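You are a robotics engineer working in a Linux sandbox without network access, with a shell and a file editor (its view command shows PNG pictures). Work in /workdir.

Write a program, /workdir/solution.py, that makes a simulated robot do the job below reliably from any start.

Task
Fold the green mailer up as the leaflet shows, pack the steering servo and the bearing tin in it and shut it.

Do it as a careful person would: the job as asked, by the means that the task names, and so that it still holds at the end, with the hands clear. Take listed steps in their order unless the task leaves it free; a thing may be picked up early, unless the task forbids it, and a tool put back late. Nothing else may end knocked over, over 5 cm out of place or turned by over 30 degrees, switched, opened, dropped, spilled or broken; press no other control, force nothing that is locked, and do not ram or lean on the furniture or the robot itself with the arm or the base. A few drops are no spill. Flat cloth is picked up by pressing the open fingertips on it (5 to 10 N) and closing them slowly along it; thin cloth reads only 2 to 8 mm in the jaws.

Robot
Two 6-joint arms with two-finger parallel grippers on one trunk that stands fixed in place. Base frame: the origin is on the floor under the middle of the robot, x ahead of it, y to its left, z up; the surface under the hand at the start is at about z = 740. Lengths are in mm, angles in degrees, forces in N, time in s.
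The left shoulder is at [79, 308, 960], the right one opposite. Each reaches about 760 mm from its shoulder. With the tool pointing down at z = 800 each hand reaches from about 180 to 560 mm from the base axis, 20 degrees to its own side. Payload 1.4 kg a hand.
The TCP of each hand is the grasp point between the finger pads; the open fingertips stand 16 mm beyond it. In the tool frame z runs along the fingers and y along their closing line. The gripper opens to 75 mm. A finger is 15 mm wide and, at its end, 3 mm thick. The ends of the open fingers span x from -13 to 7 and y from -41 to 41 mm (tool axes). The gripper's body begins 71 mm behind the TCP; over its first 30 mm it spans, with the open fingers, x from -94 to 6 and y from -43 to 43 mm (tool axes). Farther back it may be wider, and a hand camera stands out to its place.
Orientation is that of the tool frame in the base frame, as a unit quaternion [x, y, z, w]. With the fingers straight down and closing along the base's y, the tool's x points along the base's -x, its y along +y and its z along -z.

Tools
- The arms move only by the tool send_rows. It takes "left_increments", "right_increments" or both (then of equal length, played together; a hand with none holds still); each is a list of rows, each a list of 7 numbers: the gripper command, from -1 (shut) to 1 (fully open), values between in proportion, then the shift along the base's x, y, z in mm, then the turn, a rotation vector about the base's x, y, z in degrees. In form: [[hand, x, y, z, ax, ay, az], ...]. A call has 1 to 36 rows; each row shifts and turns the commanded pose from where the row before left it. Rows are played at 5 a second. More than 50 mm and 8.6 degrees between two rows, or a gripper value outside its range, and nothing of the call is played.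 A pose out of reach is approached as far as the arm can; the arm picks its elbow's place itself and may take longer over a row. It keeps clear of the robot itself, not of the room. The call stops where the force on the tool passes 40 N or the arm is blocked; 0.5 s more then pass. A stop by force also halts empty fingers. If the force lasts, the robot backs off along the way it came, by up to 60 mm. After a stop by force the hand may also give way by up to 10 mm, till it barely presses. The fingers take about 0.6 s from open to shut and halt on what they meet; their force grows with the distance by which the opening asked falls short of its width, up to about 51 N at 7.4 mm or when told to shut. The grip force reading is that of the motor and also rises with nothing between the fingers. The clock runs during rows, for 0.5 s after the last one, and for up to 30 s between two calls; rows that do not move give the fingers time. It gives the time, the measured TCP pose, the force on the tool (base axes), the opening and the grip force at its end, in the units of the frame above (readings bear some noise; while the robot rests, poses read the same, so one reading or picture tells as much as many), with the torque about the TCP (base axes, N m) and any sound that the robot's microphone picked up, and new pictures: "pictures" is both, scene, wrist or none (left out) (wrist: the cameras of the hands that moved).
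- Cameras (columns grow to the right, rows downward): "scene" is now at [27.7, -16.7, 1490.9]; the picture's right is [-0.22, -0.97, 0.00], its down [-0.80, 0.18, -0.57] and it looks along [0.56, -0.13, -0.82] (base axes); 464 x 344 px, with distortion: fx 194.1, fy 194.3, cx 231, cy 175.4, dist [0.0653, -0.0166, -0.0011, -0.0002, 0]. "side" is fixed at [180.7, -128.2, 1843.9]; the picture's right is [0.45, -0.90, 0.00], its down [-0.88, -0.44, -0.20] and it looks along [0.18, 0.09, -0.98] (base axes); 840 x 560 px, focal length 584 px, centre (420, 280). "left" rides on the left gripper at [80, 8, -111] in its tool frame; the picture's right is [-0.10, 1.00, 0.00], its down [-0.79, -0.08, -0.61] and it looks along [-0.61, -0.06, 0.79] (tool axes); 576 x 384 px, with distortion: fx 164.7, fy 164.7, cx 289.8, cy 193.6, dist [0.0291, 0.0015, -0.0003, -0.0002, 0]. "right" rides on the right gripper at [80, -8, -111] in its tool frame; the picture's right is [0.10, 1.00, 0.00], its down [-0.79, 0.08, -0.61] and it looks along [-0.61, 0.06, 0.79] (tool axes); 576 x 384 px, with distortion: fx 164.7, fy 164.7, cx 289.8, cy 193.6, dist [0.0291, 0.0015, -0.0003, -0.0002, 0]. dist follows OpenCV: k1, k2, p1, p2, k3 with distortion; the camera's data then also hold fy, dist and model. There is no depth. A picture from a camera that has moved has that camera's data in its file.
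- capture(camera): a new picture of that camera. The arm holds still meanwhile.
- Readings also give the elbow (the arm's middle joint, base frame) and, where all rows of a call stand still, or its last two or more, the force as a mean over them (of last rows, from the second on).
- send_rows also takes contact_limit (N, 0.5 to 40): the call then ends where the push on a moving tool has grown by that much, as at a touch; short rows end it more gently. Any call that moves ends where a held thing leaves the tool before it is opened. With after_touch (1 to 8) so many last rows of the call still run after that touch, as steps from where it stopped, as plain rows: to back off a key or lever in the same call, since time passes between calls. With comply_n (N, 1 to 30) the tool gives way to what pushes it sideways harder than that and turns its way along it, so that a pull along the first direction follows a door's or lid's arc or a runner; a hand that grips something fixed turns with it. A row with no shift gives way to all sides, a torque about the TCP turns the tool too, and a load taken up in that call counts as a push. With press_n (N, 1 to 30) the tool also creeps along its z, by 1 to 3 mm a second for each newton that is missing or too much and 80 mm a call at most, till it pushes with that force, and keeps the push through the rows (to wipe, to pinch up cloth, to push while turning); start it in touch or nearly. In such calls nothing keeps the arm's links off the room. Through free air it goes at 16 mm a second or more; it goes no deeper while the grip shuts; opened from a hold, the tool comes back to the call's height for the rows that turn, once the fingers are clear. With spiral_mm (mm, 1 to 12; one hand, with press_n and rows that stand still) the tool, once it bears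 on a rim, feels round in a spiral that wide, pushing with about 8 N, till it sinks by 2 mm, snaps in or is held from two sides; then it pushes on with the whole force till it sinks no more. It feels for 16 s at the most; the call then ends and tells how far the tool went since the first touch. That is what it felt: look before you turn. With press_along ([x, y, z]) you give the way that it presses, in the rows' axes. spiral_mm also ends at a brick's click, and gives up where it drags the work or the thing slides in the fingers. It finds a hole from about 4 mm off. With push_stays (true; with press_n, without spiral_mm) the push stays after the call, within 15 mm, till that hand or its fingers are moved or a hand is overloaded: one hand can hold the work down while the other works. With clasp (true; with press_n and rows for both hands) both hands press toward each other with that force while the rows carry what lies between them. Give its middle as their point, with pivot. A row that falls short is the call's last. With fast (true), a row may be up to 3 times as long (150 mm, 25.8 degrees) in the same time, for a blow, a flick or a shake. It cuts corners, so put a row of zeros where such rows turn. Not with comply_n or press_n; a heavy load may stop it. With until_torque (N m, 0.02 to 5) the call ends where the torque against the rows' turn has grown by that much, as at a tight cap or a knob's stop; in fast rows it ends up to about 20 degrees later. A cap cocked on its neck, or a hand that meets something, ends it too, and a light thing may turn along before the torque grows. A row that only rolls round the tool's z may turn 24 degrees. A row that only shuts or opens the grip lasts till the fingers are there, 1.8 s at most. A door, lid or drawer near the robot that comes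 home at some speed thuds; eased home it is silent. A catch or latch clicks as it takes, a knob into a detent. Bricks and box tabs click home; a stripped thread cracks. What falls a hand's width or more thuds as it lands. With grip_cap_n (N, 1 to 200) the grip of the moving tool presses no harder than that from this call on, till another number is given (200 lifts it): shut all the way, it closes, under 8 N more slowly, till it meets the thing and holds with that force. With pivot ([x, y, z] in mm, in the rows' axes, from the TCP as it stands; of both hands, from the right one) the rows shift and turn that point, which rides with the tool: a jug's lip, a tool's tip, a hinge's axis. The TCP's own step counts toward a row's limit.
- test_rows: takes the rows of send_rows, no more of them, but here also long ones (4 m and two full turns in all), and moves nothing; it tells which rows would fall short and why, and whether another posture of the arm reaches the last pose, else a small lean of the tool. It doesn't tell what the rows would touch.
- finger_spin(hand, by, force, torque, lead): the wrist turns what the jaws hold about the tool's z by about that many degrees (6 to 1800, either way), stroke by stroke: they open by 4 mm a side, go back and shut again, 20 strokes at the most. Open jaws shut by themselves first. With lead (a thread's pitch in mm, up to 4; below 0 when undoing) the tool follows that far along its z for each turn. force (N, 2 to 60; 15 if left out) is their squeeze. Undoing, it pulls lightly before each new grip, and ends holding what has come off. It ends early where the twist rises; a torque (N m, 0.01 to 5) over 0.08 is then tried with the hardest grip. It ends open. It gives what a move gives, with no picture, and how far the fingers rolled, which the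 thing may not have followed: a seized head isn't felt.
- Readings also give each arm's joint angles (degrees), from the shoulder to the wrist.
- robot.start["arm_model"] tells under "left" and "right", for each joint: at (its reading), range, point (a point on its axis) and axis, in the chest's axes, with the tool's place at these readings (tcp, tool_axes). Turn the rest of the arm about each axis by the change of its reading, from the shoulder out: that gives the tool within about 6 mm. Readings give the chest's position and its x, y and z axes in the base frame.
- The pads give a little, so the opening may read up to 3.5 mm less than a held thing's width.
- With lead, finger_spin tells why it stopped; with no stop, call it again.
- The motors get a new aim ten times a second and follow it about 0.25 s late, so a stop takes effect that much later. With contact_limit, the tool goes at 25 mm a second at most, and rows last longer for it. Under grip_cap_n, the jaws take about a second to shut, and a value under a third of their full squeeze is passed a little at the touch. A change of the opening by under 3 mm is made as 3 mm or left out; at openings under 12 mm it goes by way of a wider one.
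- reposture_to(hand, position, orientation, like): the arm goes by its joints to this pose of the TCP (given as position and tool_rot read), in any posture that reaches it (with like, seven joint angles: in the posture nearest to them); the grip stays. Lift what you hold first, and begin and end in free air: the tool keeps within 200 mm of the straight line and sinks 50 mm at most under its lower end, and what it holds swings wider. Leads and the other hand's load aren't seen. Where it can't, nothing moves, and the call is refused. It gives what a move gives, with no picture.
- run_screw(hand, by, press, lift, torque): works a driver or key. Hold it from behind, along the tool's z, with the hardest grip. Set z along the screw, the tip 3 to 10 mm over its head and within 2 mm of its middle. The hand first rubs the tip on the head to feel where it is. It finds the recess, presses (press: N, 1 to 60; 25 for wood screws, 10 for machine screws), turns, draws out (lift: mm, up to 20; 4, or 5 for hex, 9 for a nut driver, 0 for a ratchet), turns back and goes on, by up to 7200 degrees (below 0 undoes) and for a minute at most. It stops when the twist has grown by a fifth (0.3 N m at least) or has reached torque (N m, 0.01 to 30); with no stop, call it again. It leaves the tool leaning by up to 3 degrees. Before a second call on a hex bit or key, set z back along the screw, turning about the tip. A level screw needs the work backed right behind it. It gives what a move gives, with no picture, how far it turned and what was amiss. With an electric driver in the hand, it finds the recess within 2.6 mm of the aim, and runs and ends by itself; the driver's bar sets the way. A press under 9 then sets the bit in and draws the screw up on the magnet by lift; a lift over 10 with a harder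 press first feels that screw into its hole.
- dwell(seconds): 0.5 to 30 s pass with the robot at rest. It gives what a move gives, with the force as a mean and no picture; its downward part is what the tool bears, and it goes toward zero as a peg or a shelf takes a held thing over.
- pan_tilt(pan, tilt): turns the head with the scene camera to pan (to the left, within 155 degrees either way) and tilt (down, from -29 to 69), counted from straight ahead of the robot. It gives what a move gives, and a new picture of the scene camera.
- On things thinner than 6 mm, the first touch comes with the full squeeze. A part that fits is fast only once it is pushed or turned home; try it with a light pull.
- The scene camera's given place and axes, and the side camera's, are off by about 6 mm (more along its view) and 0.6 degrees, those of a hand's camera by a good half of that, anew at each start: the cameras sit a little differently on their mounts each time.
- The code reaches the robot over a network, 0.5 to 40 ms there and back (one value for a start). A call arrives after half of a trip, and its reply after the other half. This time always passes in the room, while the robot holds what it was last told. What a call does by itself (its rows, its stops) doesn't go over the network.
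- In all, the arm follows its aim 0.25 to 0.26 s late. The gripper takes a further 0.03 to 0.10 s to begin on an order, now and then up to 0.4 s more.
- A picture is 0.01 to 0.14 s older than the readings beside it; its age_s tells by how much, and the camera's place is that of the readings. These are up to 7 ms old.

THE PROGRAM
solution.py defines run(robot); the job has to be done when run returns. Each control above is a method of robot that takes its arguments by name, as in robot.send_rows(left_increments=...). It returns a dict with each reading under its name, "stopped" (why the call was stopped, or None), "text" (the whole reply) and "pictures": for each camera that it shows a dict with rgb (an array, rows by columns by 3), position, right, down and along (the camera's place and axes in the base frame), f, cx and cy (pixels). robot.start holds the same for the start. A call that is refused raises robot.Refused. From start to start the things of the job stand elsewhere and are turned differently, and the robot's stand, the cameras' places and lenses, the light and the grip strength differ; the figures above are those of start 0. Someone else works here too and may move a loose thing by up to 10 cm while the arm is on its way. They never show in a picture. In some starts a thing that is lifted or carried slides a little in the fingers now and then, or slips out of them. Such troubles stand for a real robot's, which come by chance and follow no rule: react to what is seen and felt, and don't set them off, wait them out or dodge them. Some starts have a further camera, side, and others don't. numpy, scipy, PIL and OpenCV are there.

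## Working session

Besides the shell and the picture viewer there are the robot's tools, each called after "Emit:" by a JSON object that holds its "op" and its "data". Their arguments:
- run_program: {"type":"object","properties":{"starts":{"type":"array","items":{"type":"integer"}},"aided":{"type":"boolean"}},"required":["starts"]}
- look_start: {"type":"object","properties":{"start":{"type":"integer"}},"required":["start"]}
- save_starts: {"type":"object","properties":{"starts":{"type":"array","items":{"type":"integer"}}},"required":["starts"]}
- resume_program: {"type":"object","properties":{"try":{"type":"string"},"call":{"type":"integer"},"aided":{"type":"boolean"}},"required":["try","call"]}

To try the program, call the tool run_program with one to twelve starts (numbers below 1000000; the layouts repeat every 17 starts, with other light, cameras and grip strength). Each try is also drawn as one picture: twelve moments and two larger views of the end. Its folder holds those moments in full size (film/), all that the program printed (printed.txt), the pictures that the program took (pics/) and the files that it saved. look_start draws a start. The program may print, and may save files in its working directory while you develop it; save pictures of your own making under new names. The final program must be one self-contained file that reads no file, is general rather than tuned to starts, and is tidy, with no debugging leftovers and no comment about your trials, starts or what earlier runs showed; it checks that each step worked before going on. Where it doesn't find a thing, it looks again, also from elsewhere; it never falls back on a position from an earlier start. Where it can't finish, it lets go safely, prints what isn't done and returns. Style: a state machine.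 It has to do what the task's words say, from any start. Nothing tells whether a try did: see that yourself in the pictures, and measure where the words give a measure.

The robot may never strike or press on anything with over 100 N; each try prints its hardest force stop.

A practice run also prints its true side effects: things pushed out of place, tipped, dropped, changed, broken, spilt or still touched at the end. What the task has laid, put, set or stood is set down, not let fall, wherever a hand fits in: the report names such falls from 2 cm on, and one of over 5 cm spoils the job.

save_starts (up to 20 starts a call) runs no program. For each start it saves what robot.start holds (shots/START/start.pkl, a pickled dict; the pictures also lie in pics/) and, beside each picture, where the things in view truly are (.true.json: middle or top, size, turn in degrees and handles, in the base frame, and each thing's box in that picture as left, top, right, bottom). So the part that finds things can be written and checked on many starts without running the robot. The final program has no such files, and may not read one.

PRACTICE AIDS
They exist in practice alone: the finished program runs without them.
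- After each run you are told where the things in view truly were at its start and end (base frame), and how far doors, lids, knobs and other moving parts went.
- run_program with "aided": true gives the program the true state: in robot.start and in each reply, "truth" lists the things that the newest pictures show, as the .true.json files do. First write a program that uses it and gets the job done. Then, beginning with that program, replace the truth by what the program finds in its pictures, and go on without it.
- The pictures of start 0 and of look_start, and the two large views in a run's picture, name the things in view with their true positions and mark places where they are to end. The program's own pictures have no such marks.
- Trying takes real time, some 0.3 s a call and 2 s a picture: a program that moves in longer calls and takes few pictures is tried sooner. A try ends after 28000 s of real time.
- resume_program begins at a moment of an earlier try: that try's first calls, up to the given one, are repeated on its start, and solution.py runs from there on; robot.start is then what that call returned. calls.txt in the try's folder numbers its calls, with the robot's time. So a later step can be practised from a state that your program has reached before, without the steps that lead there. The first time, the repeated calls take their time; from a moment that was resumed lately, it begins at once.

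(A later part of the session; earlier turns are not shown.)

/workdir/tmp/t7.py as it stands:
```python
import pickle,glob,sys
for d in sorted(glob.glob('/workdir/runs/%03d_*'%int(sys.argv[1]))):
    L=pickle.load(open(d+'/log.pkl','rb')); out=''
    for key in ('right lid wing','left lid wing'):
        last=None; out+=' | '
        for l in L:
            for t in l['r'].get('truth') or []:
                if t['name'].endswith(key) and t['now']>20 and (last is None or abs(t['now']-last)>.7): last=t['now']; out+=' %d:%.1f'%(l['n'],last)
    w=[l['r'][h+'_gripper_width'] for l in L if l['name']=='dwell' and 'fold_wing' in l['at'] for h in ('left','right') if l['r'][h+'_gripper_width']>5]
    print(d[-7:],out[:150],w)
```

```bash
cd /workdir && python3 dev/sum.py 74; python3 tmp/t7.py 74; cat runs/074_start48/log.txt | head -40; for s in 35 36 39 41 42 45 47; do tail -4 runs/074_start$s/log.txt | cut -c1-200; done
```

```text
start35 0:learn T180-665 46:clearS 61:slide 73:spin 94:spin 115:spin 133:slide 144:cfront 159:ffront 180:cback 197:raise_back 220:shift 240:fback [lid=13(-12) e(-1,0)] 255:shift 272:fearsR 299:fearsL 327:sideR 368:sideL 403:fwingR 420:fwingL 437:packS 460:packB 482:ctuck 499:shut 548:END done
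start36 0:learn T215-725 36:clearS 51:clearB 66:slide 77:spin 97:spin 118:slide 130:slide 142:spin 163:cfront 179:ffront 200:cback 218:raise_back 238:shift 255:fback [lid=14(-11) e(-1,-1)] 271:shift 283:fearsR 305:fearsL 334:sideR 375:sideL 411:fwingR 428:fwingL 447:packS 469:packB 493:ctuck 509:shut 558:END done
start39 0:learn T175-570 46:clearS 62:clearB 80:slide 92:spin 114:slide 125:cfront 137:ffront 154:cback 171:raise_back 191:shift 205:shift 218:fback [lid=19(-11) e(-0,-0)] 233:shift 245:fearsR 275:fearsL 299:sideR 336:sideL 373:fwingR 394:fwingL 415:packS 439:packB 462:ctuck 478:shut 526:END done
start41 0:learn T250-775 36:clearB 52:slide 63:spin 84:cfront 100:ffront 120:cback 138:raise_back 158:shift 175:fback [lid=14(-11) e(-1,-1)] 191:shift 203:fearsR 226:fearsL 253:sideR 297:sideL 331:fwingR 348:fwingL 365:packS 391:packB 415:ctuck 435:shut 483:END done
start42 0:learn T200-680 34:clearS 50:slide 62:slide 73:spin 91:spin 110:slide 121:cfront 137:ffront 157:cback 173:raise_back 196:shift 216:shift 228:fback [lid=12(-11) e(2,1)] 245:shift 259:fearsR 285:fearsL 314:sideR 354:sideL 396:fwingR 413:fwingL 432:packS 459:packB 480:ctuck 499:shut 548:END done
start45 0:learn T205-720 36:clearS 54:clearB 72:slide 83:spin 105:spin 128:slide 139:cfront 154:ffront 175:cback 194:raise_back 216:shift 232:fback [lid=15(-11) e(0,-1)] 247:shift 262:fearsR 284:fearsL 310:sideR 347:sideL 382:fwingR 399:fwingL 418:packS 440:packB 466:ctuck 483:shut [lid=91(+9) e(1,-1)] 532:END done
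start47 0:learn T190-630 46:clearS 64:clearB 79:slide 90:slide 101:spin 120:spin 141:slide 153:cfront 169:ffront 186:cback 204:raise_back 229:shift 244:fback [lid=19(-11) e(0,-0)] 259:shift 275:fearsR 304:fearsL 329:sideR 366:sideL 403:fwingR 424:fwingL 441:packS 464:packB 487:ctuck 507:shut 556:END done
start48 0:learn T175-570 46:clearS 
   !!46 clear: the steering servo is out of reach
   46:recover 53:clearS 
   !!53 clear: the steering servo is out of reach
   53:recover 60:clearS 
   !!76 Gave up at the step clear. Not done: folding the box, packing the steering servo, 
   76:END ('give_up', 'clear')
start35  |  412:110.4 413:156.6 414:157.9 416:94.6 |  428:20.2 429:107.3 430:156.8 431:158.3 432:94.8 [15.4, 15.4]
start36  |  419:22.0 420:110.3 421:156.9 422:157.8 424:94.5 |  439:112.6 440:156.4 441:158.0 442:94.6 [16.0, 16.0]
start39  |  385:29.7 386:106.8 387:153.6 388:155.4 390:93.0 |  407:113.5 408:156.8 409:158.3 410:94.8 [16.7, 16.3]
start41  |  339:21.5 340:108.0 341:154.0 342:156.1 344:93.4 |  356:24.0 357:110.0 358:156.5 359:158.1 360:94.7 [16.0, 15.5]
start42  |  405:108.1 406:158.0 407:159.0 408:95.3 475:94.3 |  424:107.6 425:156.6 426:157.8 427:94.5 [15.0, 14.8]
start45  |  391:107.4 392:153.2 393:155.0 395:92.8 498:92.1 |  409:29.9 410:109.9 411:155.5 412:157.1 413:94.1 [16.4, 16.4]
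start47  |  415:31.1 416:108.7 417:155.3 418:156.8 419:93.9 482:93.0 |  432:24.9 433:111.1 434:157.6 435:159.0 437:95.3 [16.3, 15.2]
start48  |  |  []
0 learn
    spot 42 steer 600 0.56 (326,380) e(-11,3) -26
    spot 42 beari 600 0.72 (350,-276) e(-8,1)
    table 175.0 570.0
    gauge [-6.6  2.2  0.1] 0.2
     (292,-3) -118 e(0,0) 0.0 
     (293,-4) -118 e(0,-1) -0.1 
46 clear steering servo
  !! 46 clear: the steering servo is out of reach
46 recover
     (293,-4) -118 e(0,-1) -0.1 
53 clear steering servo
  !! 53 clear: the steering servo is out of reach
53 recover
     (292,-4) -118 e(0,-1) -0.1 
60 clear steering servo
  !! 60 clear: the steering servo is out of reach
60 recover
     (292,-4) -118 e(-0,-1) -0.0 
67 clear steering servo
  !! 67 clear: the steering servo is out of reach
67 recover
     (293,-4) -118 e(0,-1) -0.1 
74 clear steering servo
  !! 76 Gave up at the step clear. Not done: folding the box, packing the steering servo, packing the bearing tin, shutting the lid.
76 END ('give_up', 'clear')
      540 press_lid:14  R(35,-10,66) e(-0,1,-2) r(1,0,-0) F(1,-1,11) w0 lid=91 tuck=88 (397,3) -93 t0
     (394,4) -93 e(-1,1) -0.0 
  !! 548 The mailer is folded, packed and shut.
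548 END done
      550 press_lid:14  R(32,-10,66) e(-3,2,-2) r(1,0,0) F(1,1,11) w0 lid=91 tuck=88 (386,3) -96 t0
     (396,5) -96 e(-0,-1) -0.3  lid=91(+7) iL=94(+5)
  !! 558 The mailer is folded, packed and shut.
558 END done
      518 press_lid:14  R(35,-14,64) e(-1,-2,-4) r(-0,-0,0) F(1,-1,11) w0 lid=91 tuck=88 (405,1) -99 t0
     (401,-1) -99 e(1,-0) -0.2 
  !! 526 The mailer is folded, packed and shut.
526 END done
      475 press_lid:14  R(34,-14,65) e(-1,-2,-3) r(0,0,-0) F(1,-1,10) w0 lid=91 tuck=88 (402,4) -100 t0
     (398,7) -100 e(-1,-0) -0.7 
  !! 483 The mailer is folded, packed and shut.
483 END done
      540 press_lid:14  R(34,-14,65) e(-1,-2,-3) r(-1,0,0) F(0,-1,12) w0 lid=91 tuck=88 (396,-3) -98 t0
     (396,-2) -98 e(3,1) -0.8  iL=94(+5)
  !! 548 The mailer is folded, packed and shut.
548 END done
      524 press_lid:14  R(34,-11,67) e(-1,1,-1) r(1,0,0) F(0,0,11) w0 lid=91 tuck=88 (391,9) -98 t0
     (392,12) -98 e(1,-1) -0.2  lid=91(+9)
  !! 532 The mailer is folded, packed and shut.
532 END done
      548 press_lid:14  R(36,-12,66) e(1,0,-2) r(0,0,-0) F(1,0,10) w0 lid=91 tuck=88 (400,7) -98 t0
     (405,7) -98 e(1,-0) -0.1  iL=94(+6)
  !! 556 The mailer is folded, packed and shut.
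556 END done
```

```bash
cd /workdir && cat src/j_pack.py src/f_bench.py
```

```text
# ------------------------------------------------------------------ steps: the things

GRIP_HEIGHT = 7.5  # of the fingertips over what a thing lies on


class Packing(Closing):
    """Finding the things, putting them out of the way, and putting them in the box."""

    def seek(self, thing):
        """Looks over the table with the scene camera, then with each hand's."""
        self.park(*self.hands)
        if thing.spot(self.rig.survey(), vec(450, 0), 600, 4):
            return
        for hand in self.hands:
            for x, y in ((380, 400), (450, 260), (300, 230)):
                self.go(hand, hand.eased(vec(x, y * hand.side, TABLE + 200), posture(hand.side, 10, 0, 30), 0), Way(rows=2), pace=40)
                if thing.spot(self.rig.look(hand), vec(x + 100, (y - 100) * hand.side), 250, 3):
                    return
            self.park(hand)
        raise Trouble(f"the {thing.name} isn't in sight")

    def grasp_on(self, hand, thing):
        """The best waypoint for taking the thing across its width, the fingers sloping by 35 degrees."""
        ways = [turn(EZ, thing.yaw + a) @ EX for a in (range(0, 360, 15) if thing.round else (0, 180))]
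        away = (thing.place - self.mailer.origin) / max(norm(thing.place - self.mailer.origin), 1)
        near = np.interp(norm(thing.place - self.mailer.origin), [200, 350], [1.5, 0])
        for way in sorted(ways, key=lambda way: way @ (near * away - EX)):
            grasp = Way(thing.place + way + GRIP_HEIGHT * EZ, frame(0.7 * way - EZ, -way), 70)
            above = grasp._replace(tip=grasp.tip + 80 * EZ)
            if hand.reaches([grasp, above], 8) and (above.tip + above.tool @ CAMERA)[0] > STAND + 60:
                return grasp
        raise Trouble(f"the {thing.name} is out of reach")

    def pick(self, thing):
        """Looks at the thing from just above till it lies as aimed at, and takes it. Gives the hand."""
        hand = self.left if thing.place[1] > self.mailer.origin[1] else self.right
        grasp = self.grasp_on(hand, thing)
        self.approach(hand, grasp.tip + 90 * EZ, grasp.tool, grasp.opening)
        for _ in range(5):
            self.go(hand, Way(grasp.tip + 42 * EZ, grasp.tool), Way(rows=1))
            self.rig.settle([hand])
            view, aimed = self.rig.look(hand), grasp
            if not (thing.spot(view, thing.place, 130, 2) and thing.spot(view, thing.place, 10, 1)):
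                raise Trouble(f"the {thing.name} isn't where it was seen")
            grasp = self.grasp_on(hand, thing)
            if norm(grasp.tip - aimed.tip) < 6 and norm(to_rotvec(grasp.tool @ aimed.tool.T)) < 16:
                break
        else:
            raise Trouble(f"the {thing.name} doesn't lie still")
        self.go(hand, Way(grasp.tip + 24 * EZ, grasp.tool, rows=3), Way(grasp.tip, rows=4), Way(rows=1))
        self.held = hand, thing, grasp
        self.carry(Way(opening=0, rows=2), Way(rows=5), grip_cap_n=20)
        return hand

    def carry(self, *ways, **options):
        """Moves the hand that holds a thing and checks that it still does."""
        hand, thing, _ = self.held
        self.go(hand, *ways, **options)
        if not thing.width - 12 < hand.width < thing.width + 14:
            self.held, thing.place = None, None
            raise Trouble(f"the {thing.name} isn't in the jaws")

    def set_down(self, tip):
        """Lowers the held thing onto what lies under it, lets go and rises."""
        hand, thing, _ = self.held
        self.carry(Way(tip - EZ, rows=4), Way(rows=1))
        self.held, thing.place = None, vec(*tip[:2], TABLE)
        thing.yaw = np.degrees(np.arctan2(*hand.aimed()[1][1::-1, 0]))
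        self.go(hand, Way(opening=hand.width + 10, rows=1), Way(rows=3))
        self.go(hand, Way(tip + 30 * EZ), Way(tip + 75 * EZ), grip_cap_n=FULL_GRIP)

    def clear(self, thing):
        """Carries a thing, just over the table, to a free place at the side."""
        hand = self.pick(thing)
        grid, room = self.table.grid, self.table.room
        astray = np.maximum(0, 70 - room) * 5 + np.maximum(0, 435 - hand.side * grid[..., 1]) * 8
        astray += 0.3 * norm(grid - vec(405, 435 * hand.side, TABLE), axis=2) + 3 * np.maximum(0, abs(grid[..., 0] - 430) - 35)
        spot = grid[np.unravel_index(astray.argmin(), astray.shape)] + GRIP_HEIGHT * EZ
        self.carry(Way(hand.aimed()[0] + 12 * EZ, rows=3), Way(spot + 12 * EZ, posture(hand.side, 0, 35, 0)), Way(rows=1))
        self.set_down(spot)

    def in_box(self, thing):
        return len(self.locked) == 2 and thing.place is not None and (abs(self.mailer.to_own(thing.place)[:2]) < (80, 52)).all()

    def pack(self, thing):
        m, hand = self.mailer, self.pick(thing)
        s, taken = -hand.side, list(self.packed.values())
        x, steep = 27 * (-np.sign(taken[0]) if taken else s), self.lean(hand, 0, 21, 0)
        beside, over, spot = m.to_world([190 * s, -45, 98]), m.to_world([x, -45, 98]), m.to_world([x, 3, CARD + GRIP_HEIGHT])
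        tip, _ = hand.aimed()
        rise = 14 if s * m.to_own(tip)[0] > 190 else 86
        self.carry(Way(tip + rise * EZ, rows=4), Way(beside * vec(1, 1, 0) + vec(25, 0, tip[2] + rise), self.lean(hand, 0, 35, 0)))
        self.carry(Way(beside, steep), Way(rows=1))
        self.confirm(hand)
        self.carry(Way(over), Way(rows=1), Way(m.to_world([x, -10, 78]), self.lean(hand, -7 * np.sign(x * s), 35, 0)), Way(spot + 18 * EZ), Way(rows=1), pace=15)
        self.rig.settle([hand], 2.5)
        self.set_down(spot)
        self.go(hand, Way(over, steep), Way(beside))

    def put_back(self):
        """Sets a held thing down where it was taken from."""
        hand, _, grasp = self.held
        tip, _ = hand.aimed()
        self.carry(Way(vec(*tip[:2], TABLE + 92)), Way(vec(*grasp.tip[:2], TABLE + 92)), Way(grasp.tip + 20 * EZ, grasp.tool))
        self.set_down(grasp.tip)


# ------------------------------------------------------------------ what all steps share

RELAXED = np.zeros(3)
FULL_GRIP = 200
LEAFLET_SLOPE = 0.2  # it stands at the back of the table and leans away
DETOURS = [vec(x, 0, z) for x, z in ((0, 0), (0, 35), (-35, 0), (-35, 35), (0, 70), (-70, 0), (-70, 50), (0, 110), (35, 35))]


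def stand_off(tool, normal):
    """How far the shut fingertips reach from TIP along a normal."""
    return 6 * abs(tool[:, 0] @ normal) + 3 * abs(tool[:, 1] @ normal)


def toward(axis, way):
    """The axis or its opposite, whichever points along the way."""
    return axis if axis @ way > 0 else -axis


class Bench:
    """The rig, what is known of the table and the things on it, and the moves that all steps are made of."""

    def __init__(self, robot):
        self.rig = Rig(robot)
        self.left, self.right = self.hands = self.rig.hands
        self.mailer, self.table, self.things = None, None, things_to_pack()
        self.locked = set()  # the hands whose side walls have clicked home
        self.last_seen, self.upset = dict.fromkeys(CREASES, 0), False
        self.held = None  # a hand, the thing in it and where it was taken
        self.packed = {}  # the things seen in the box, and where they lie along it

    def other(self, hand):
        return self.right if hand is self.left else self.left

    def lid_side(self):
        """The hand that the lid points to while the mailer lies sideways."""
        return self.left if self.mailer.axes[1, 1] > 0 else self.right

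    def outward(self, hand):
        """The way from the box to a hand's side, while the lid is at the back."""
        return -hand.side * self.mailer.axes[:, 0]

    def lean(self, hand, inward, ahead, bearing):
        """A posture that is square to the mailer."""
        return turn(EZ, (self.mailer.yaw + 45) % 90 - 45) @ posture(hand.side, inward, ahead, bearing)

    def go(self, hand, *ways, **options):
        self.rig.move({hand: ways}, **options)

    def clearance(self, hand, ways):
        """How near the hand comes, along these waypoints, to the card, the robot and what stands at the back."""
        try:
            middles, radii = hand.balls(*hand.trace(ways, 20, 7)[:2])
        except Trouble:
            return -np.inf
        other, (x, y, z) = self.other(hand), middles.T
        their_middles, their_radii = other.balls(other.aim[None], vec(other.opening))
        gaps = [(norm(middles[:, None] - their_middles, axis=2) - their_radii).min(1) - 15, z - TABLE + 15,
                np.hypot(np.maximum(x - STAND, 0), np.maximum(abs(z - 882) - 13, 0))]
        if self.mailer:
            gaps.append(cKDTree(self.mailer.cloud()).query(middles)[0])
            gaps.append(np.maximum(self.table.far + LEAFLET_SLOPE * (z - TABLE) - x, abs(y) - 260))
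        return (np.min(gaps, 0) - radii).min()

    def route(self, hand, before, first, last, after):
        """Waypoints from first to last, straight or by the least detour that keeps clear, between other waypoints."""
        best = (-np.inf, [*before, first, last, *after])
        for rank, detour in enumerate(DETOURS):
            middle = [hand.eased(way.tip + detour, way.tool, way.opening) for way in (first, last)] if rank else []
            ways = [*before, first, *middle, last, *after]
            score = min(self.clearance(hand, ways), 25) - rank
            if score > best[0]:
                best = score, ways
            if best[0] >= 24 - rank:
                break
        return best[1]

    def withdraw(self, goals):
        """Draws each hand back along its fingers, then out to its side, then to its goal."""
        paths = {}
        for hand, goal in goals.items():
            tip, tool = hand.aimed()
            clear = tip - tool[:, 2] * np.clip((TABLE + 80 - tip[2]) / max(-tool[2, 2], 0.1), 0, 130)
            aside = vec(min(clear[0], 400), goal.tip[1], max(clear[2], goal.tip[2] - 30))
            paths[hand] = self.route(hand, [Way(push=RELAXED)], hand.eased(clear, tool), hand.eased(aside, tool), [goal, Way(rows=2)])
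        self.rig.move(paths, pace=40, grip_cap_n=FULL_GRIP)

    def park(self, *hands):
        """Takes hands out of the scene camera's view of the table."""
        self.withdraw({hand: Way(vec(240, 440 * hand.side, TABLE + 210), posture(hand.side, 0, 0, 0)) for hand in hands})

    def stand_by(self, *hands):
        """Takes hands to where their cameras see all of the mailer, and no wall edge-on for both."""
        m, goals = self.mailer, {}
        for hand in hands:
            out = 230 + 70 * max(0, hand.side * m.axes[1, 1]) + max(0, hand.side * m.origin[1])
            ahead, lean = (80, (35, 12, 42)) if hand is self.right and m.axes[0, 1] > 0.7 else (-20, (25, 15, 0))
            spot = vec(np.clip(m.origin[0], 355, 420) + ahead, hand.side * out, TABLE + 130)
            goals[hand] = hand.eased(spot, posture(hand.side, *lean))
        self.withdraw(goals)

    def observe(self, *hands):
        """Finds the mailer's place and creases anew. Gives the scene camera's view."""
        self.stand_by(*hands)
        views = [self.rig.survey()] + [self.rig.look(hand) for hand in hands]
        fixed = [name + hand.mark for hand in self.locked for name in LOCKED] + ["front", "back"] * bool(self.locked)
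        changed = {name: angle for name, angle in self.last_seen.items() if abs(angle - self.mailer.angles[name]) > 3}
        doubtful = [name for name in CREASES if name not in fixed and (self.upset or name in changed)]
        guesses = [self.mailer] + [self.mailer.copy(**{name: changed[name] for name in doubtful if name in changed})] * bool(changed)
        found = recognise(guesses, views, doubtful, fixed)
        if share_seen(found, views) < 0.93 and found.angles["front"] > 45 and not self.locked:
            m = self.mailer
            found = recognise([Mailer(m.origin, m.yaw, {**m.angles, "back": back}, not m.tipped) for back in (15, 30)], views, ["back"], fixed)
        if share_seen(found, views) < 0.93:
            raise Trouble("the mailer doesn't look as expected")
        self.mailer, self.last_seen, self.upset = found, dict(found.angles), False
        return views[0]

    def confirm(self, hand):
        """Checks with a hand's camera that the mailer still lies where it was seen."""
        views = [self.rig.look(hand)]
        found = search_place(self.mailer, views)
        better = agreement(found, views) > 1.07 * agreement(self.mailer, views) + 500
        if better and norm(found.origin - self.mailer.origin) + 2 * abs(found.yaw - self.mailer.yaw) > 10:
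            raise Trouble("the mailer has moved")

    def approach(self, hand, tip, tool, opening):
        """Turns the hand where it stands, then brings it in."""
        first, last = hand.eased(hand.aimed()[0], tool, opening), hand.eased(tip, tool)
        self.go(hand, *self.route(hand, [], first, last, [Way(rows=2)]), pace=40)

    def descend(self, hand, tip, tool, run_up):
        """Comes down from above and along the fingers to a place just short of a touch."""
        self.go(hand, Way(tip - run_up * tool[:, 2], tool), Way(tip, rows=4), Way(rows=1))
        self.rig.settle([hand])

    def press(self, hand, spot, tool, force, check=True):
        """Holds the card down at a spot with shut fingers."""
        self.approach(hand, spot + 85 * EZ, tool, 0)
        if check:
            self.confirm(hand)
        self.go(hand, Way(spot + 8 * EZ, tool, rows=5), Way(rows=1))
        self.rig.settle([hand], 2.5)
        self.go(hand, Way(spot, rows=2), Way(push=-force * EZ), Way(rows=1))

    def lift_off(self, hand, height):
        """Ends a press and draws the hand back along its fingers."""
        tip, tool = hand.aimed()
        back = [tip + 5 * EZ + tool[:, 2] * rise / tool[2, 2] for rise in (3, height - 5)]
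        self.go(hand, Way(push=RELAXED, rows=4), Way(back[0], rows=2), hand.eased(back[1], tool))

    def grip_front(self, hand, x, depth, tool, opening=40, upright=False, cap=FULL_GRIP, check=True):
        """Takes the front wall by its faces, and sets it upright if asked. Gives the place of the grip."""
        m = self.mailer
        spot = m.point("front", x, depth - 113, CARD / 2)
        above = spot - (depth + 14) * tool[:, 2]
        self.approach(hand, vec(*(above - 25 * tool[:, 2])[:2], TABLE + 100), tool, opening)
        if check:
            self.confirm(hand)
        self.descend(hand, above, tool, 25)
        if upright:
            m.angles["front"] = 88
        held = m.point("front", x, depth - 113, CARD / 2)
        self.go(hand, Way(spot, rows=4), Way(held, opening=0, rows=3), Way(rows=3), grip_cap_n=cap)
        if not 1 < hand.width < 9:
            raise Trouble("the front wall isn't in the jaws")
        return held

    def release_front(self, hand):
        tip, tool = hand.aimed()
        self.go(hand, Way(push=RELAXED, rows=2), Way(opening=26, rows=3), Way(tip - 40 * tool[:, 2]), grip_cap_n=FULL_GRIP)

    def behind(self, crease, angle, panel, x, y, tool, effort=1, gap=0):
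        """A waypoint with the shut fingers on a panel's outer face, pushing a crease to that angle."""
        m = self.mailer.copy(**{crease: angle})
        spot, normal, (pivot, axis) = m.point(panel, x, y), m.normal(panel), m.crease(crease)
        tip = spot - normal * (stand_off(tool, normal) + gap)
        tip[2] = max(tip[2], TABLE + 1 + stand_off(tool, EZ))
        moment = CREASE_LENGTHS[crease.rstrip("RL")] * 1.3 * np.radians(0.45 * angle + 4)
        return Way(tip, tool, push=effort * normal * moment / (np.cross(spot - pivot, normal) @ axis), rows=1)

    def tipping(self, crease, tip, tool, follow):
        """Waypoints, by angle and force, that tip the box about a crease whose panel is held down."""
        pivot, axis = self.mailer.crease(crease)

        def way(angle, force):
            lever = turn(-axis, angle) @ (tip - pivot)
            return Way(pivot + lever, turn(-axis, follow * angle) @ tool, push=force * unit(np.cross(-axis, lever)), rows=1)
        return way
```

View /workdir/runs/074_start35/film.png

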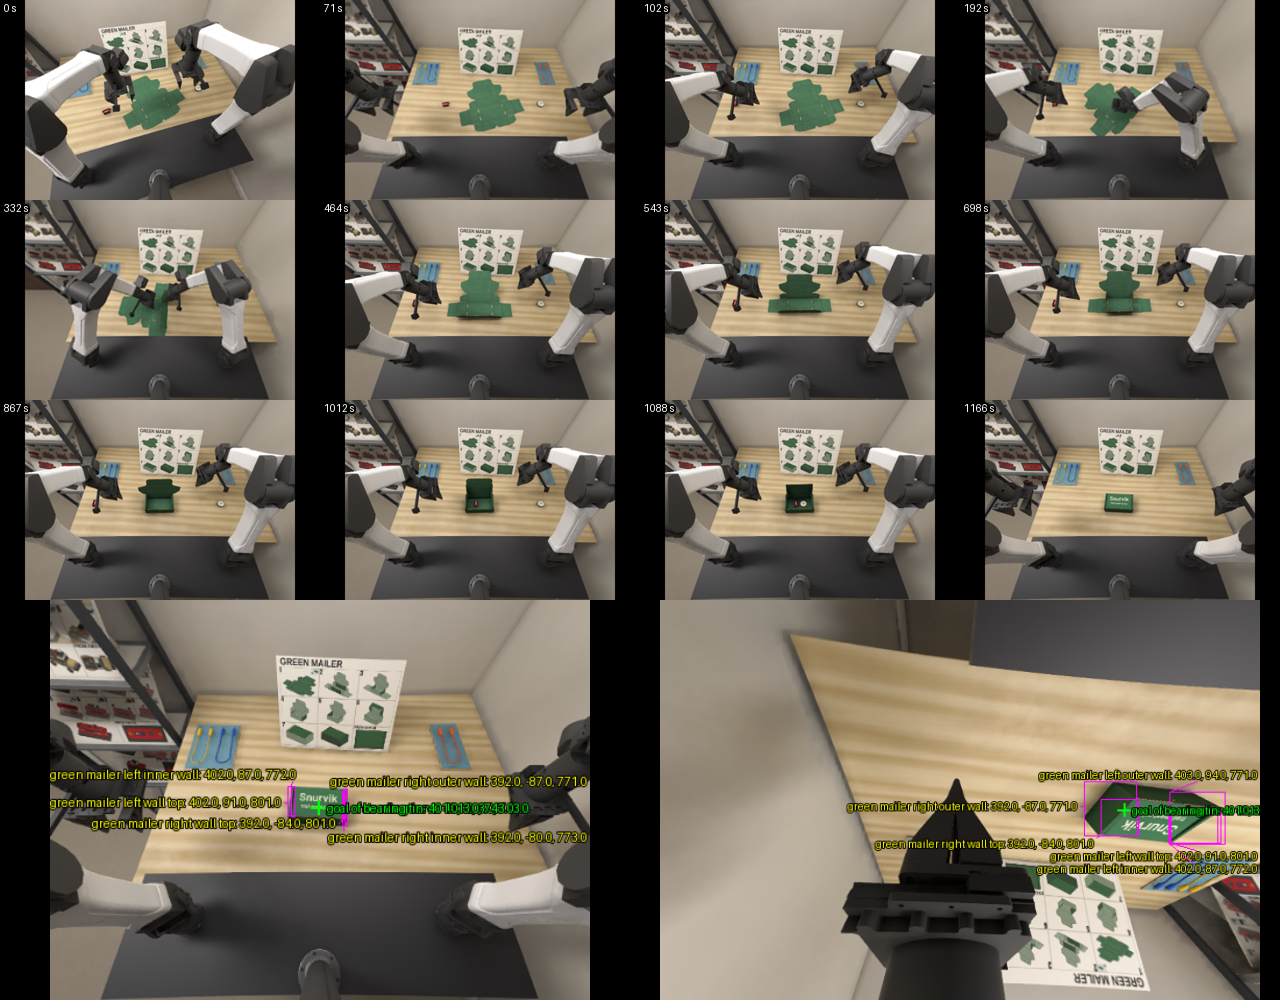

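```bash
cd /workdir && cat src/a_base.py src/c_arm.py src/e_rig.py
```

```text
import re
from collections import Counter
from typing import NamedTuple

import cv2
import numpy as np
from numpy.linalg import norm
from scipy.optimize import least_squares
from scipy.spatial import cKDTree
from scipy.spatial.transform import Rotation

HANDS = ("left", "right")
EX, EY, EZ = np.eye(3)
TABLE = 740.0
FIELD = ((0, 900), (-750, 750))  # the part of the room that is searched, in x and y


def vec(*values):
    return np.array(values, float)


def unit(v):
    return np.asarray(v, float) / norm(v)


def skew(v):
    return np.array([[0, -v[2], v[1]], [v[2], 0, -v[0]], [-v[1], v[0], 0]])


def turn(axis, degrees):
    k, a = skew(unit(axis)), np.radians(degrees)
    return np.eye(3) + np.sin(a) * k + (1 - np.cos(a)) * k @ k


def from_rotvec(degrees):
    return Rotation.from_rotvec(np.radians(degrees)).as_matrix()


def to_rotvec(matrix):
    return np.degrees(Rotation.from_matrix(matrix).as_rotvec())


def wrap(degrees):
    return (degrees + 180) % 360 - 180


def frame(z, x):
    """Tool axes with the fingers along z and the camera's side toward x."""
    z = unit(z)
    x = unit(np.asarray(x, float) - z * np.dot(x, z))
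    return np.column_stack([x, np.cross(z, x), z])


def posture(side, inward, ahead, bearing):
    """Tool axes for the left (side 1) or right (side -1) hand.

    The fingers lean inward and ahead from straight down; the camera bears from the robot's side outward."""
    z = unit([np.tan(np.radians(ahead)), -side * np.tan(np.radians(inward)), -1])
    x = turn(EZ, -side * bearing) @ -EX
    return frame(z, x - (x @ z) / (1 - z[2]) * (z - EZ))


# ------------------------------------------------------------------ the arms

JOINTS = [0, 1, 3, 4, 5, 6]
SOFTNESS = np.degrees(1 / vec(80, 80, 80, 15, 15, 10))  # degrees that a motor gives for each N m
FLEX = vec(0.04, 0.04, 0.04, 0.6, 0.5, 0.6)  # and the joint beyond the motor
DEADBAND = vec(0.33, 1.05, 0.7, 0.7, 0.74, 0.58)  # degrees that a joint trails by friction
JITTER = vec(0.12, 0.18, 0.22, 0.25, 0.25, 0.5)  # misses too small to mend
BACKLASH = vec(0.2, 0.08, 0.04, 0.07, 0.07, 0.09)
TIP = vec(-1, 0, 16)  # midway between the fingertips, in the tool frame
CAMERA = vec(87, 0, -136)  # the middle of the hand camera's housing, from TIP
WRIST = vec(-43, 0, -256)
STAND = 170  # how far ahead the robot's own stand reaches
SIDE = 500  # how far to its side a hand goes of its own accord; the table may end at a wall
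# Balls, from TIP, that cover a finger and the hand's body: x, y, z and radius.
FINGER = np.array([(0, 2, -4, 7), (-6, 3, -16, 13), (-14, 5, -31, 15), (-36, 7, -46, 15), (-5, 7, -50, 14), (-66, 10, -62, 15)])
PALM = np.array([(x, y, -85, 24) for x in (-75, -43, -11) for y in (-27, 27)] + [(-43, 0, -130, 35), (35, 0, -142, 18), (*CAMERA, 33)])

# How an arm truly stands: joint offsets, sag of joints 2, 4 and 5, shift and tilt of the
# shoulder, shift and turn of the hand's camera. What is expected, and how far it may be off.
ERRORS_EXPECTED = vec(*[0] * 6, 0.07, 0.35, -0.45, 0, 0, 0, 0, -0.2, *[0] * 6)
ERRORS_SPREAD = vec(1, 1, 1, 4, 3, 4, 0.03, 0.2, 0.2, 20, 4, 4, 0.15, 0.2, 3, 3, 3, 0.3, 0.3, 0.3)


def turns(axis, degrees):
    k, a = skew(axis), np.radians(degrees)[:, None, None]
    return np.eye(3) + np.sin(a) * k + (1 - np.cos(a)) * (k @ k)


class Arm:
    """Kinematics of one arm. Joint angles come as rows; poses are those of TIP."""

    def __init__(self, hand, start):
        model, chest = start["arm_model"][hand], vec(*start["chest position"])
        self.hand = hand
        self.at = vec(*model["at"])[JOINTS]
        self.limits = np.array(model["range"])[JOINTS]
        self.points = np.array(model["point"])[JOINTS] + chest
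        self.axes = [unit(a) for a in np.array(model["axis"])[JOINTS]]
        self.tool = Rotation.from_matrix(np.transpose(model["tool_axes"])).as_matrix()
        self.tip = model["tcp"] + chest + self.tool @ TIP
        tip, axes = self.read_pose(start)
        camera = View(start["pictures"][hand])
        self.mount = axes.T @ (camera.position - tip), axes.T @ camera.axes
        self.errors = ERRORS_EXPECTED.copy()

    def read_pose(self, reply):
        axes = Rotation.from_quat(reply[self.hand + "_tool_rot"]).as_matrix()
        return reply[self.hand + "_position"] + axes @ TIP, axes

    def chain(self, q):
        """Tip, tool axes, and each joint's place and axis for an arm without errors."""
        rot, shift = np.tile(np.eye(3), (len(q), 1, 1)), np.zeros((len(q), 3))
        places, axes = [], []
        for point, axis, angle in zip(self.points, self.axes, (q - self.at).T):
            places.append(rot @ point + shift)
            axes.append(rot @ axis)
            rot = rot @ turns(axis, angle)
            shift = places[-1] - rot @ point
        return rot @ self.tip + shift, rot @ self.tool, np.stack(places, 1), np.stack(axes, 1)

    def unchain(self, tips, tools):
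        """Joint angles for poses of an arm without errors, and the room left to the joints' ends."""
        q = np.tile(vec(0, 35, 85, 55, 90, 0), (len(tips), 1))
        out = tips - 150 * tools[:, :, 2] - self.points[0]
        q[:, 0] = np.degrees(np.arctan2(out[:, 1], out[:, 0])) * self.axes[0][2]
        for _ in range(60):
            tip, tool, places, axes = self.chain(q)
            miss = np.hstack([tips - tip, 200 * np.radians(to_rotvec(tools @ tool.transpose(0, 2, 1)))])
            if abs(miss).max() < 0.01:
                break
            jac = np.concatenate([np.cross(axes, tip[:, None] - places), 200 * axes], 2)
            normal = jac @ jac.transpose(0, 2, 1) + 25 * np.eye(6)
            step = np.degrees(np.linalg.solve(normal, jac @ miss[..., None]))[..., 0]
            q += step / np.maximum(1, abs(step).max(1, keepdims=True) / 20)
        q[:, 5] = wrap(q[:, 5])
        room = np.minimum(q - self.limits[:, 0], self.limits[:, 1] - q).min(1)
        return q, np.where(abs(miss).max(1) < 0.5, room, -99)

    def sag(self, q):
        tip, tool, places, axes = self.chain(q)
        middles = np.concatenate([(places[:, 1:5] + places[:, 2:]) / 2, (tip + tool @ vec(-40, 0, -106))[:, None]], 1)
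        weights = vec(1.5, 1, 0.45, 0.4, 0.7)[:, None] * -9.81e-3 * EZ
        bent = np.zeros_like(q)
        for j, give in zip((1, 3, 4), self.errors[6:9]):
            moment = np.cross(middles[:, j - 1:] - places[:, j, None], weights[j - 1:]).sum(1)
            bent[:, j] = give * (moment * axes[:, j]).sum(1)
        return bent

    def shoulder(self):
        tilt = from_rotvec([*self.errors[12:14], 0])
        return tilt, self.errors[9:12] + self.points[0] - tilt @ self.points[0]

    def pose(self, q):
        """Where the hand truly is at these motor angles."""
        tip, tool, _, _ = self.chain(q + self.errors[:6] + self.sag(q))
        tilt, shift = self.shoulder()
        return tip @ tilt.T + shift, tilt @ tool

    def camera(self, q):
        tip, tool = self.pose(q)
        return tip + tool @ (self.mount[0] + self.errors[14:17]), tool @ from_rotvec(self.errors[17:]) @ self.mount[1]

    def solve(self, tips, tools):
        """Motor angles that truly put the hand at these poses, and the room left to the joints' ends."""
        tilt, shift = self.shoulder()
        q, room = self.unchain((np.array(tips) - shift) @ tilt, tilt.T @ np.array(tools))
        q = q - self.errors[:6] - self.sag(q)
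        return q, np.where(room > -99, np.minimum(q - self.limits[:, 0], self.limits[:, 1] - q).min(1), room)

    def balls(self, q, openings):
        """Middles and radii of balls that cover the hand and the forearm, in all of these postures."""
        (tips, tools), places = self.pose(q), self.chain(q)[2]
        fingers = [(FINGER[:, :3] + openings[:, None, None] / 2 * EY) * vec(1, s, 1) for s in (1, -1)]
        own = np.concatenate([*fingers, np.tile(PALM[:, :3], (len(q), 1, 1))], 1)
        forearm = np.linspace(places[:, 3], places[:, 2], 6, axis=1)
        middles = np.concatenate([tips[:, None] + own @ tools.transpose(0, 2, 1), places[:, 4:], forearm], 1)
        return middles.reshape(-1, 3), np.tile(np.r_[FINGER[:, 3], FINGER[:, 3], PALM[:, 3], 36, 32, [44] * 6], len(q))

    def torques(self, q, loads):
        """What each joint has to exert, in N m, for the tip to exert these forces and moments."""
        tip, _, places, axes = self.chain(q)
        return (np.concatenate([np.cross(axes, tip[:, None] - places), axes], 2) @ loads[..., None])[..., 0] / 1000


# ------------------------------------------------------------------ moving

class Trouble(Exception):
    """A step went wrong; the hands have to get clear and the scene be looked at anew."""


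def load(force, lever=(0, 0, 0)):
    """Force and moment about TIP of a force that the hand exerts at lever from TIP."""
    return np.concatenate([force, np.cross(lever, force)])


class Way(NamedTuple):
    """A waypoint of TIP. What is left out stays as it was; push is the force, or load, that the hand is to exert."""
    tip: object = None
    tool: object = None
    opening: object = None
    push: object = None
    rows: object = None


class Hand(Arm):
    """An arm with what it was last told. Commands lead the aim by the joints' friction and by the push."""

    def __init__(self, hand, start):
        super().__init__(hand, start)
        self.side, self.mark = (1, "L") if hand == "left" else (-1, "R")
        self.usual_lead = np.zeros(6)
        self.opening = start[hand + "_gripper_width"]
        self.restart(start)

    def restart(self, reply):
        self.sent = *self.read_pose(reply), self.opening
        self.heading, self.lead, self.push = np.zeros(6), np.zeros(6), np.zeros(6)
        self.read(reply)
        self.aim = self.motors.copy()

    def read(self, reply):
        tip, tool = self.read_pose(reply)
        self.motors = self.unchain(tip[None], tool[None])[0][0]
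        self.width, self.force = reply[self.hand + "_gripper_width"], vec(*reply[self.hand + "_wrist_force"])

    @property
    def angles(self):
        return self.motors - BACKLASH * self.heading - FLEX * self.torques(self.motors[None], self.push[None])[0]

    def now(self):
        return [part[0] for part in self.pose(self.angles[None])]

    def aimed(self):
        return [part[0] for part in self.pose(self.aim[None])]

    def reaches(self, ways, room=2):
        return self.solve([w.tip for w in ways], [w.tool for w in ways])[1].min() > room

    def eased(self, tip, tool, opening=None):
        """A waypoint in free air, moved off the stand and the wall, and turned as far as the arm needs to reach it."""
        camera, wrist = tip + tool @ CAMERA, tip + tool @ WRIST
        tip = tip + max(0, STAND + 55 - camera[0]) * (camera[2] < 970) * EX
        tip = tip - max(0, max(self.side * camera[1], self.side * wrist[1]) + 40 - SIDE) * self.side * EY
        reach = (tip - self.points[0]) * vec(1, 1, 0)
        to_easiest = to_rotvec(frame(unit(reach) * norm(reach / 620) ** 2 - EZ, -reach) @ tool.T)
        tools = [turn(np.cross(reach, EZ), angle) @ tool for angle in range(0, 25, 4)]
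        tools += [from_rotvec(share * to_easiest) @ tool for share in np.linspace(0.1, 1, 10)]
        room = self.solve([tip] * len(tools), tools)[1]
        return Way(tip, tools[np.minimum(room, 7).argmax()], opening)

    def trace(self, ways, pace, swing):
        """Joint angles, opening and push for each row of a way through these waypoints.

        Where a joint would come to its end, the fingers lean a little away from the shoulder."""
        (tip, tool), opening, push, steps = self.aimed(), self.opening, self.push, []
        for way in ways:
            shift = np.zeros(3) if way.tip is None else way.tip - tip
            twist = np.zeros(3) if way.tool is None else to_rotvec(way.tool @ tool.T)
            widen = 0 if way.opening is None else way.opening - opening
            press = np.zeros(6) if way.push is None else np.pad(way.push, (0, 6 - len(way.push))) - push
            rows = way.rows or int(max(norm(shift) / pace, norm(twist) / swing, abs(widen) / 25, norm(press[:3]) / 5)) + 1
            for share in np.arange(1, rows + 1) / rows:
                steps.append((tip + share * shift, from_rotvec(share * twist) @ tool, opening + share * widen, push + share * press))
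            tip, tool, opening, push = steps[-1]
        tips, tools, openings, pushes = map(np.array, zip(*steps))
        q, room = self.solve(tips, tools)
        for _ in range(6):
            tight = room < 1
            if tight.any():
                tools[tight] = [turn(np.cross(tip - self.points[0], EZ), 2) @ tool for tip, tool in zip(tips[tight], tools[tight])]
                q[tight], room[tight] = self.solve(tips[tight], tools[tight])
        if room.min() < 0:
            raise Trouble(f"the {self.hand} hand can't reach {tips[room.argmin()].round()}")
        return q, openings, pushes

    def command(self, q, openings, pushes):
        """The poses to command for the joints to go along q."""
        leads = []
        for target in q:
            travel = target - self.aim
            self.heading = np.clip(self.heading + travel / 0.2, -1, 1)
            self.lead = self.usual_lead + (self.lead - self.usual_lead) * np.exp(-abs(travel) / 3)
            self.aim = target
            leads.append(self.lead + (DEADBAND + BACKLASH) * self.heading)
        commanded = np.clip(q + leads + (SOFTNESS + FLEX) * self.torques(q, pushes), self.limits[:, 0] + 0.7, self.limits[:, 1] - 0.7)
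        self.opening, self.push = openings[-1], pushes[-1]
        return list(zip(*self.chain(commanded)[:2], openings))

    def rows(self, poses):
        """Rows for send_rows that lead through these commanded poses."""
        rows = []
        for tip, tool, opening in poses:
            shift = tip - self.sent[0] - (tool - self.sent[1]) @ TIP
            rows.append([np.clip(opening / 37.5 - 1, -1, 1), *shift, *to_rotvec(tool @ self.sent[1].T)])
            self.sent = tip, tool, opening
        return rows

    def mend(self):
        """Changes the leads so that each joint makes up what it lacks of its aim."""
        lack = self.aim - self.angles
        lacking = abs(lack) > JITTER
        self.usual_lead += 0.15 * lack * (abs(self.heading) > 0.9)
        self.lead += lack * np.where(np.sign(lack) * self.heading > 0.9, 1, 0.7) * lacking
        self.heading = np.where(lacking, np.sign(lack), self.heading)


class Rig:
    """Both hands, the cameras and the microphone."""

    def __init__(self, robot):
        self.robot = robot
        self.hands = [Hand(name, robot.start) for name in HANDS]
        self.scene_camera, self.heard = None, ""

    def take(self, reply):
        self.heard += str(reply.get("heard", ""))
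        for hand in self.hands:
            hand.read(reply)
        short = [value for key, value in reply.items() if "out of reach" in key]
        if reply["stopped"] or short:
            for hand in self.hands:
                hand.restart(reply)
            raise Trouble(reply["stopped"] or short[0])

    def move(self, paths, pace=30, swing=7, **options):
        """Takes each hand of paths through its waypoints, at so many millimetres and degrees a row."""
        traces = {hand: hand.trace(ways, pace, swing) for hand, ways in paths.items()}
        count = max(len(q) for q, _, _ in traces.values())
        self.play({hand: hand.command(*[np.concatenate([part, part[[-1] * (count - len(part))]]) for part in trace])
                   for hand, trace in traces.items()}, **options)

    def play(self, plans, **options):
        """Sends commanded poses. Card that gives way in the jaws stops a call as a lost load does; it then goes on."""
        rows = np.array([hand.rows(poses) for hand, poses in plans.items()])
        splits = np.maximum(norm(rows[..., 1:4], axis=2) / 49, norm(rows[..., 4:], axis=2) / 8.4).max(0).astype(int) + 1
        rows[..., 1:] /= splits[:, None]
        rows, sources = np.repeat(rows, splits, 1), np.repeat(np.arange(len(splits)), splits)
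        for first in range(0, len(sources), 36):
            parts = {hand.hand + "_increments": part[first:first + 36].tolist() for hand, part in zip(plans, rows)}
            reply = self.robot.send_rows(**parts, **options)
            if "left the tool" in (reply["stopped"] or ""):
                row = re.search(r"row (\d+)", reply["stopped"])
                played = sources[min(first + int(row[1]) - 1, len(sources) - 1)] if row else -1
                return self.resume(reply, {hand: poses[played:] for hand, poses in plans.items()}, options)
            self.take(reply)

    def resume(self, reply, plans, options):
        resting = {hand: [hand.sent] * 2 for hand in self.hands if hand not in plans}
        self.take({**reply, "stopped": None})
        for hand in self.hands:
            hand.sent = *hand.read_pose(reply), hand.opening
        if resting:
            self.play(resting)
        self.play(plans, **options)

    def settle(self, hands, within=1.5):
        """Brings hands that are in free air right onto their aims."""
        self.move({hand: [Way(rows=1)] for hand in hands})
        for _ in range(4):
            misses = {hand: norm(hand.now()[0] - hand.aimed()[0]) for hand in hands}
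            off = [hand for hand in hands if misses[hand] > within]
            if max(misses.values()) > 15:
                raise Trouble("something is in the way")
            if not off:
                return
            for hand in off:
                hand.mend()
            self.move({hand: [Way(rows=2)] for hand in off})

    def wait(self, seconds):
        self.take(self.robot.dwell(seconds=seconds))

    def look(self, hand):
        view = View(self.robot.capture(camera=hand.hand)["pictures"][hand.hand])
        view.position, view.axes = [part[0] for part in hand.camera(hand.angles[None])]
        return view

    def survey(self):
        view = View(self.robot.capture(camera="scene")["pictures"]["scene"])
        if self.scene_camera:
            view.position, view.axes, decoys = self.scene_camera
            view.ignore(decoys)
        return view

    def aim_head(self, pan, tilt):
        self.scene_camera = None
        self.take(self.robot.pan_tilt(pan=pan, tilt=tilt))


def calibrate(hands, sightings, mailer):
    """Fits the arms' errors and the blank's place to sightings: hand, joint angles, view and covariance.

    Each sighting's camera was fitted to the blank as it lies in mailer. Gives the blank and the typical miss."""
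    size = len(ERRORS_EXPECTED)
    slack = np.diag(vec(0.5, 0.5, 0.5, 0.1, 0.1, 0.1) ** 2)
    groups = []
    for hand in hands:
        own = [s for s in sightings if s[0] is hand]
        if own:
            groups.append((hand, np.array([s[1] for s in own]), mailer.to_own([s[2].position for s in own]),
                           mailer.axes.T @ np.array([s[2].axes for s in own]),
                           np.array([np.linalg.inv(np.linalg.cholesky(s[3] + slack)) for s in own])))

    def moved(x):
        return Mailer(mailer.origin + x[-4:-1] * vec(10, 10, 1), mailer.yaw + 1.5 * x[-1])

    def misses(x):
        blank, parts = moved(x), []
        for i, (hand, q, positions, axes, whiten) in enumerate(groups):
            hand.errors = ERRORS_EXPECTED + ERRORS_SPREAD * x[i * size:(i + 1) * size]
            position, rot = hand.camera(q)
            miss = np.hstack([blank.to_world(positions) - position, to_rotvec(blank.axes @ axes @ rot.transpose(0, 2, 1))])
            parts.append((whiten @ miss[..., None]).ravel())
        return np.concatenate(parts + [x])

    x = least_squares(misses, np.zeros(len(groups) * size + 4), method="lm", xtol=1e-4).x
    return moved(x), np.sqrt(np.mean(misses(x)[:-len(x)] ** 2))
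```

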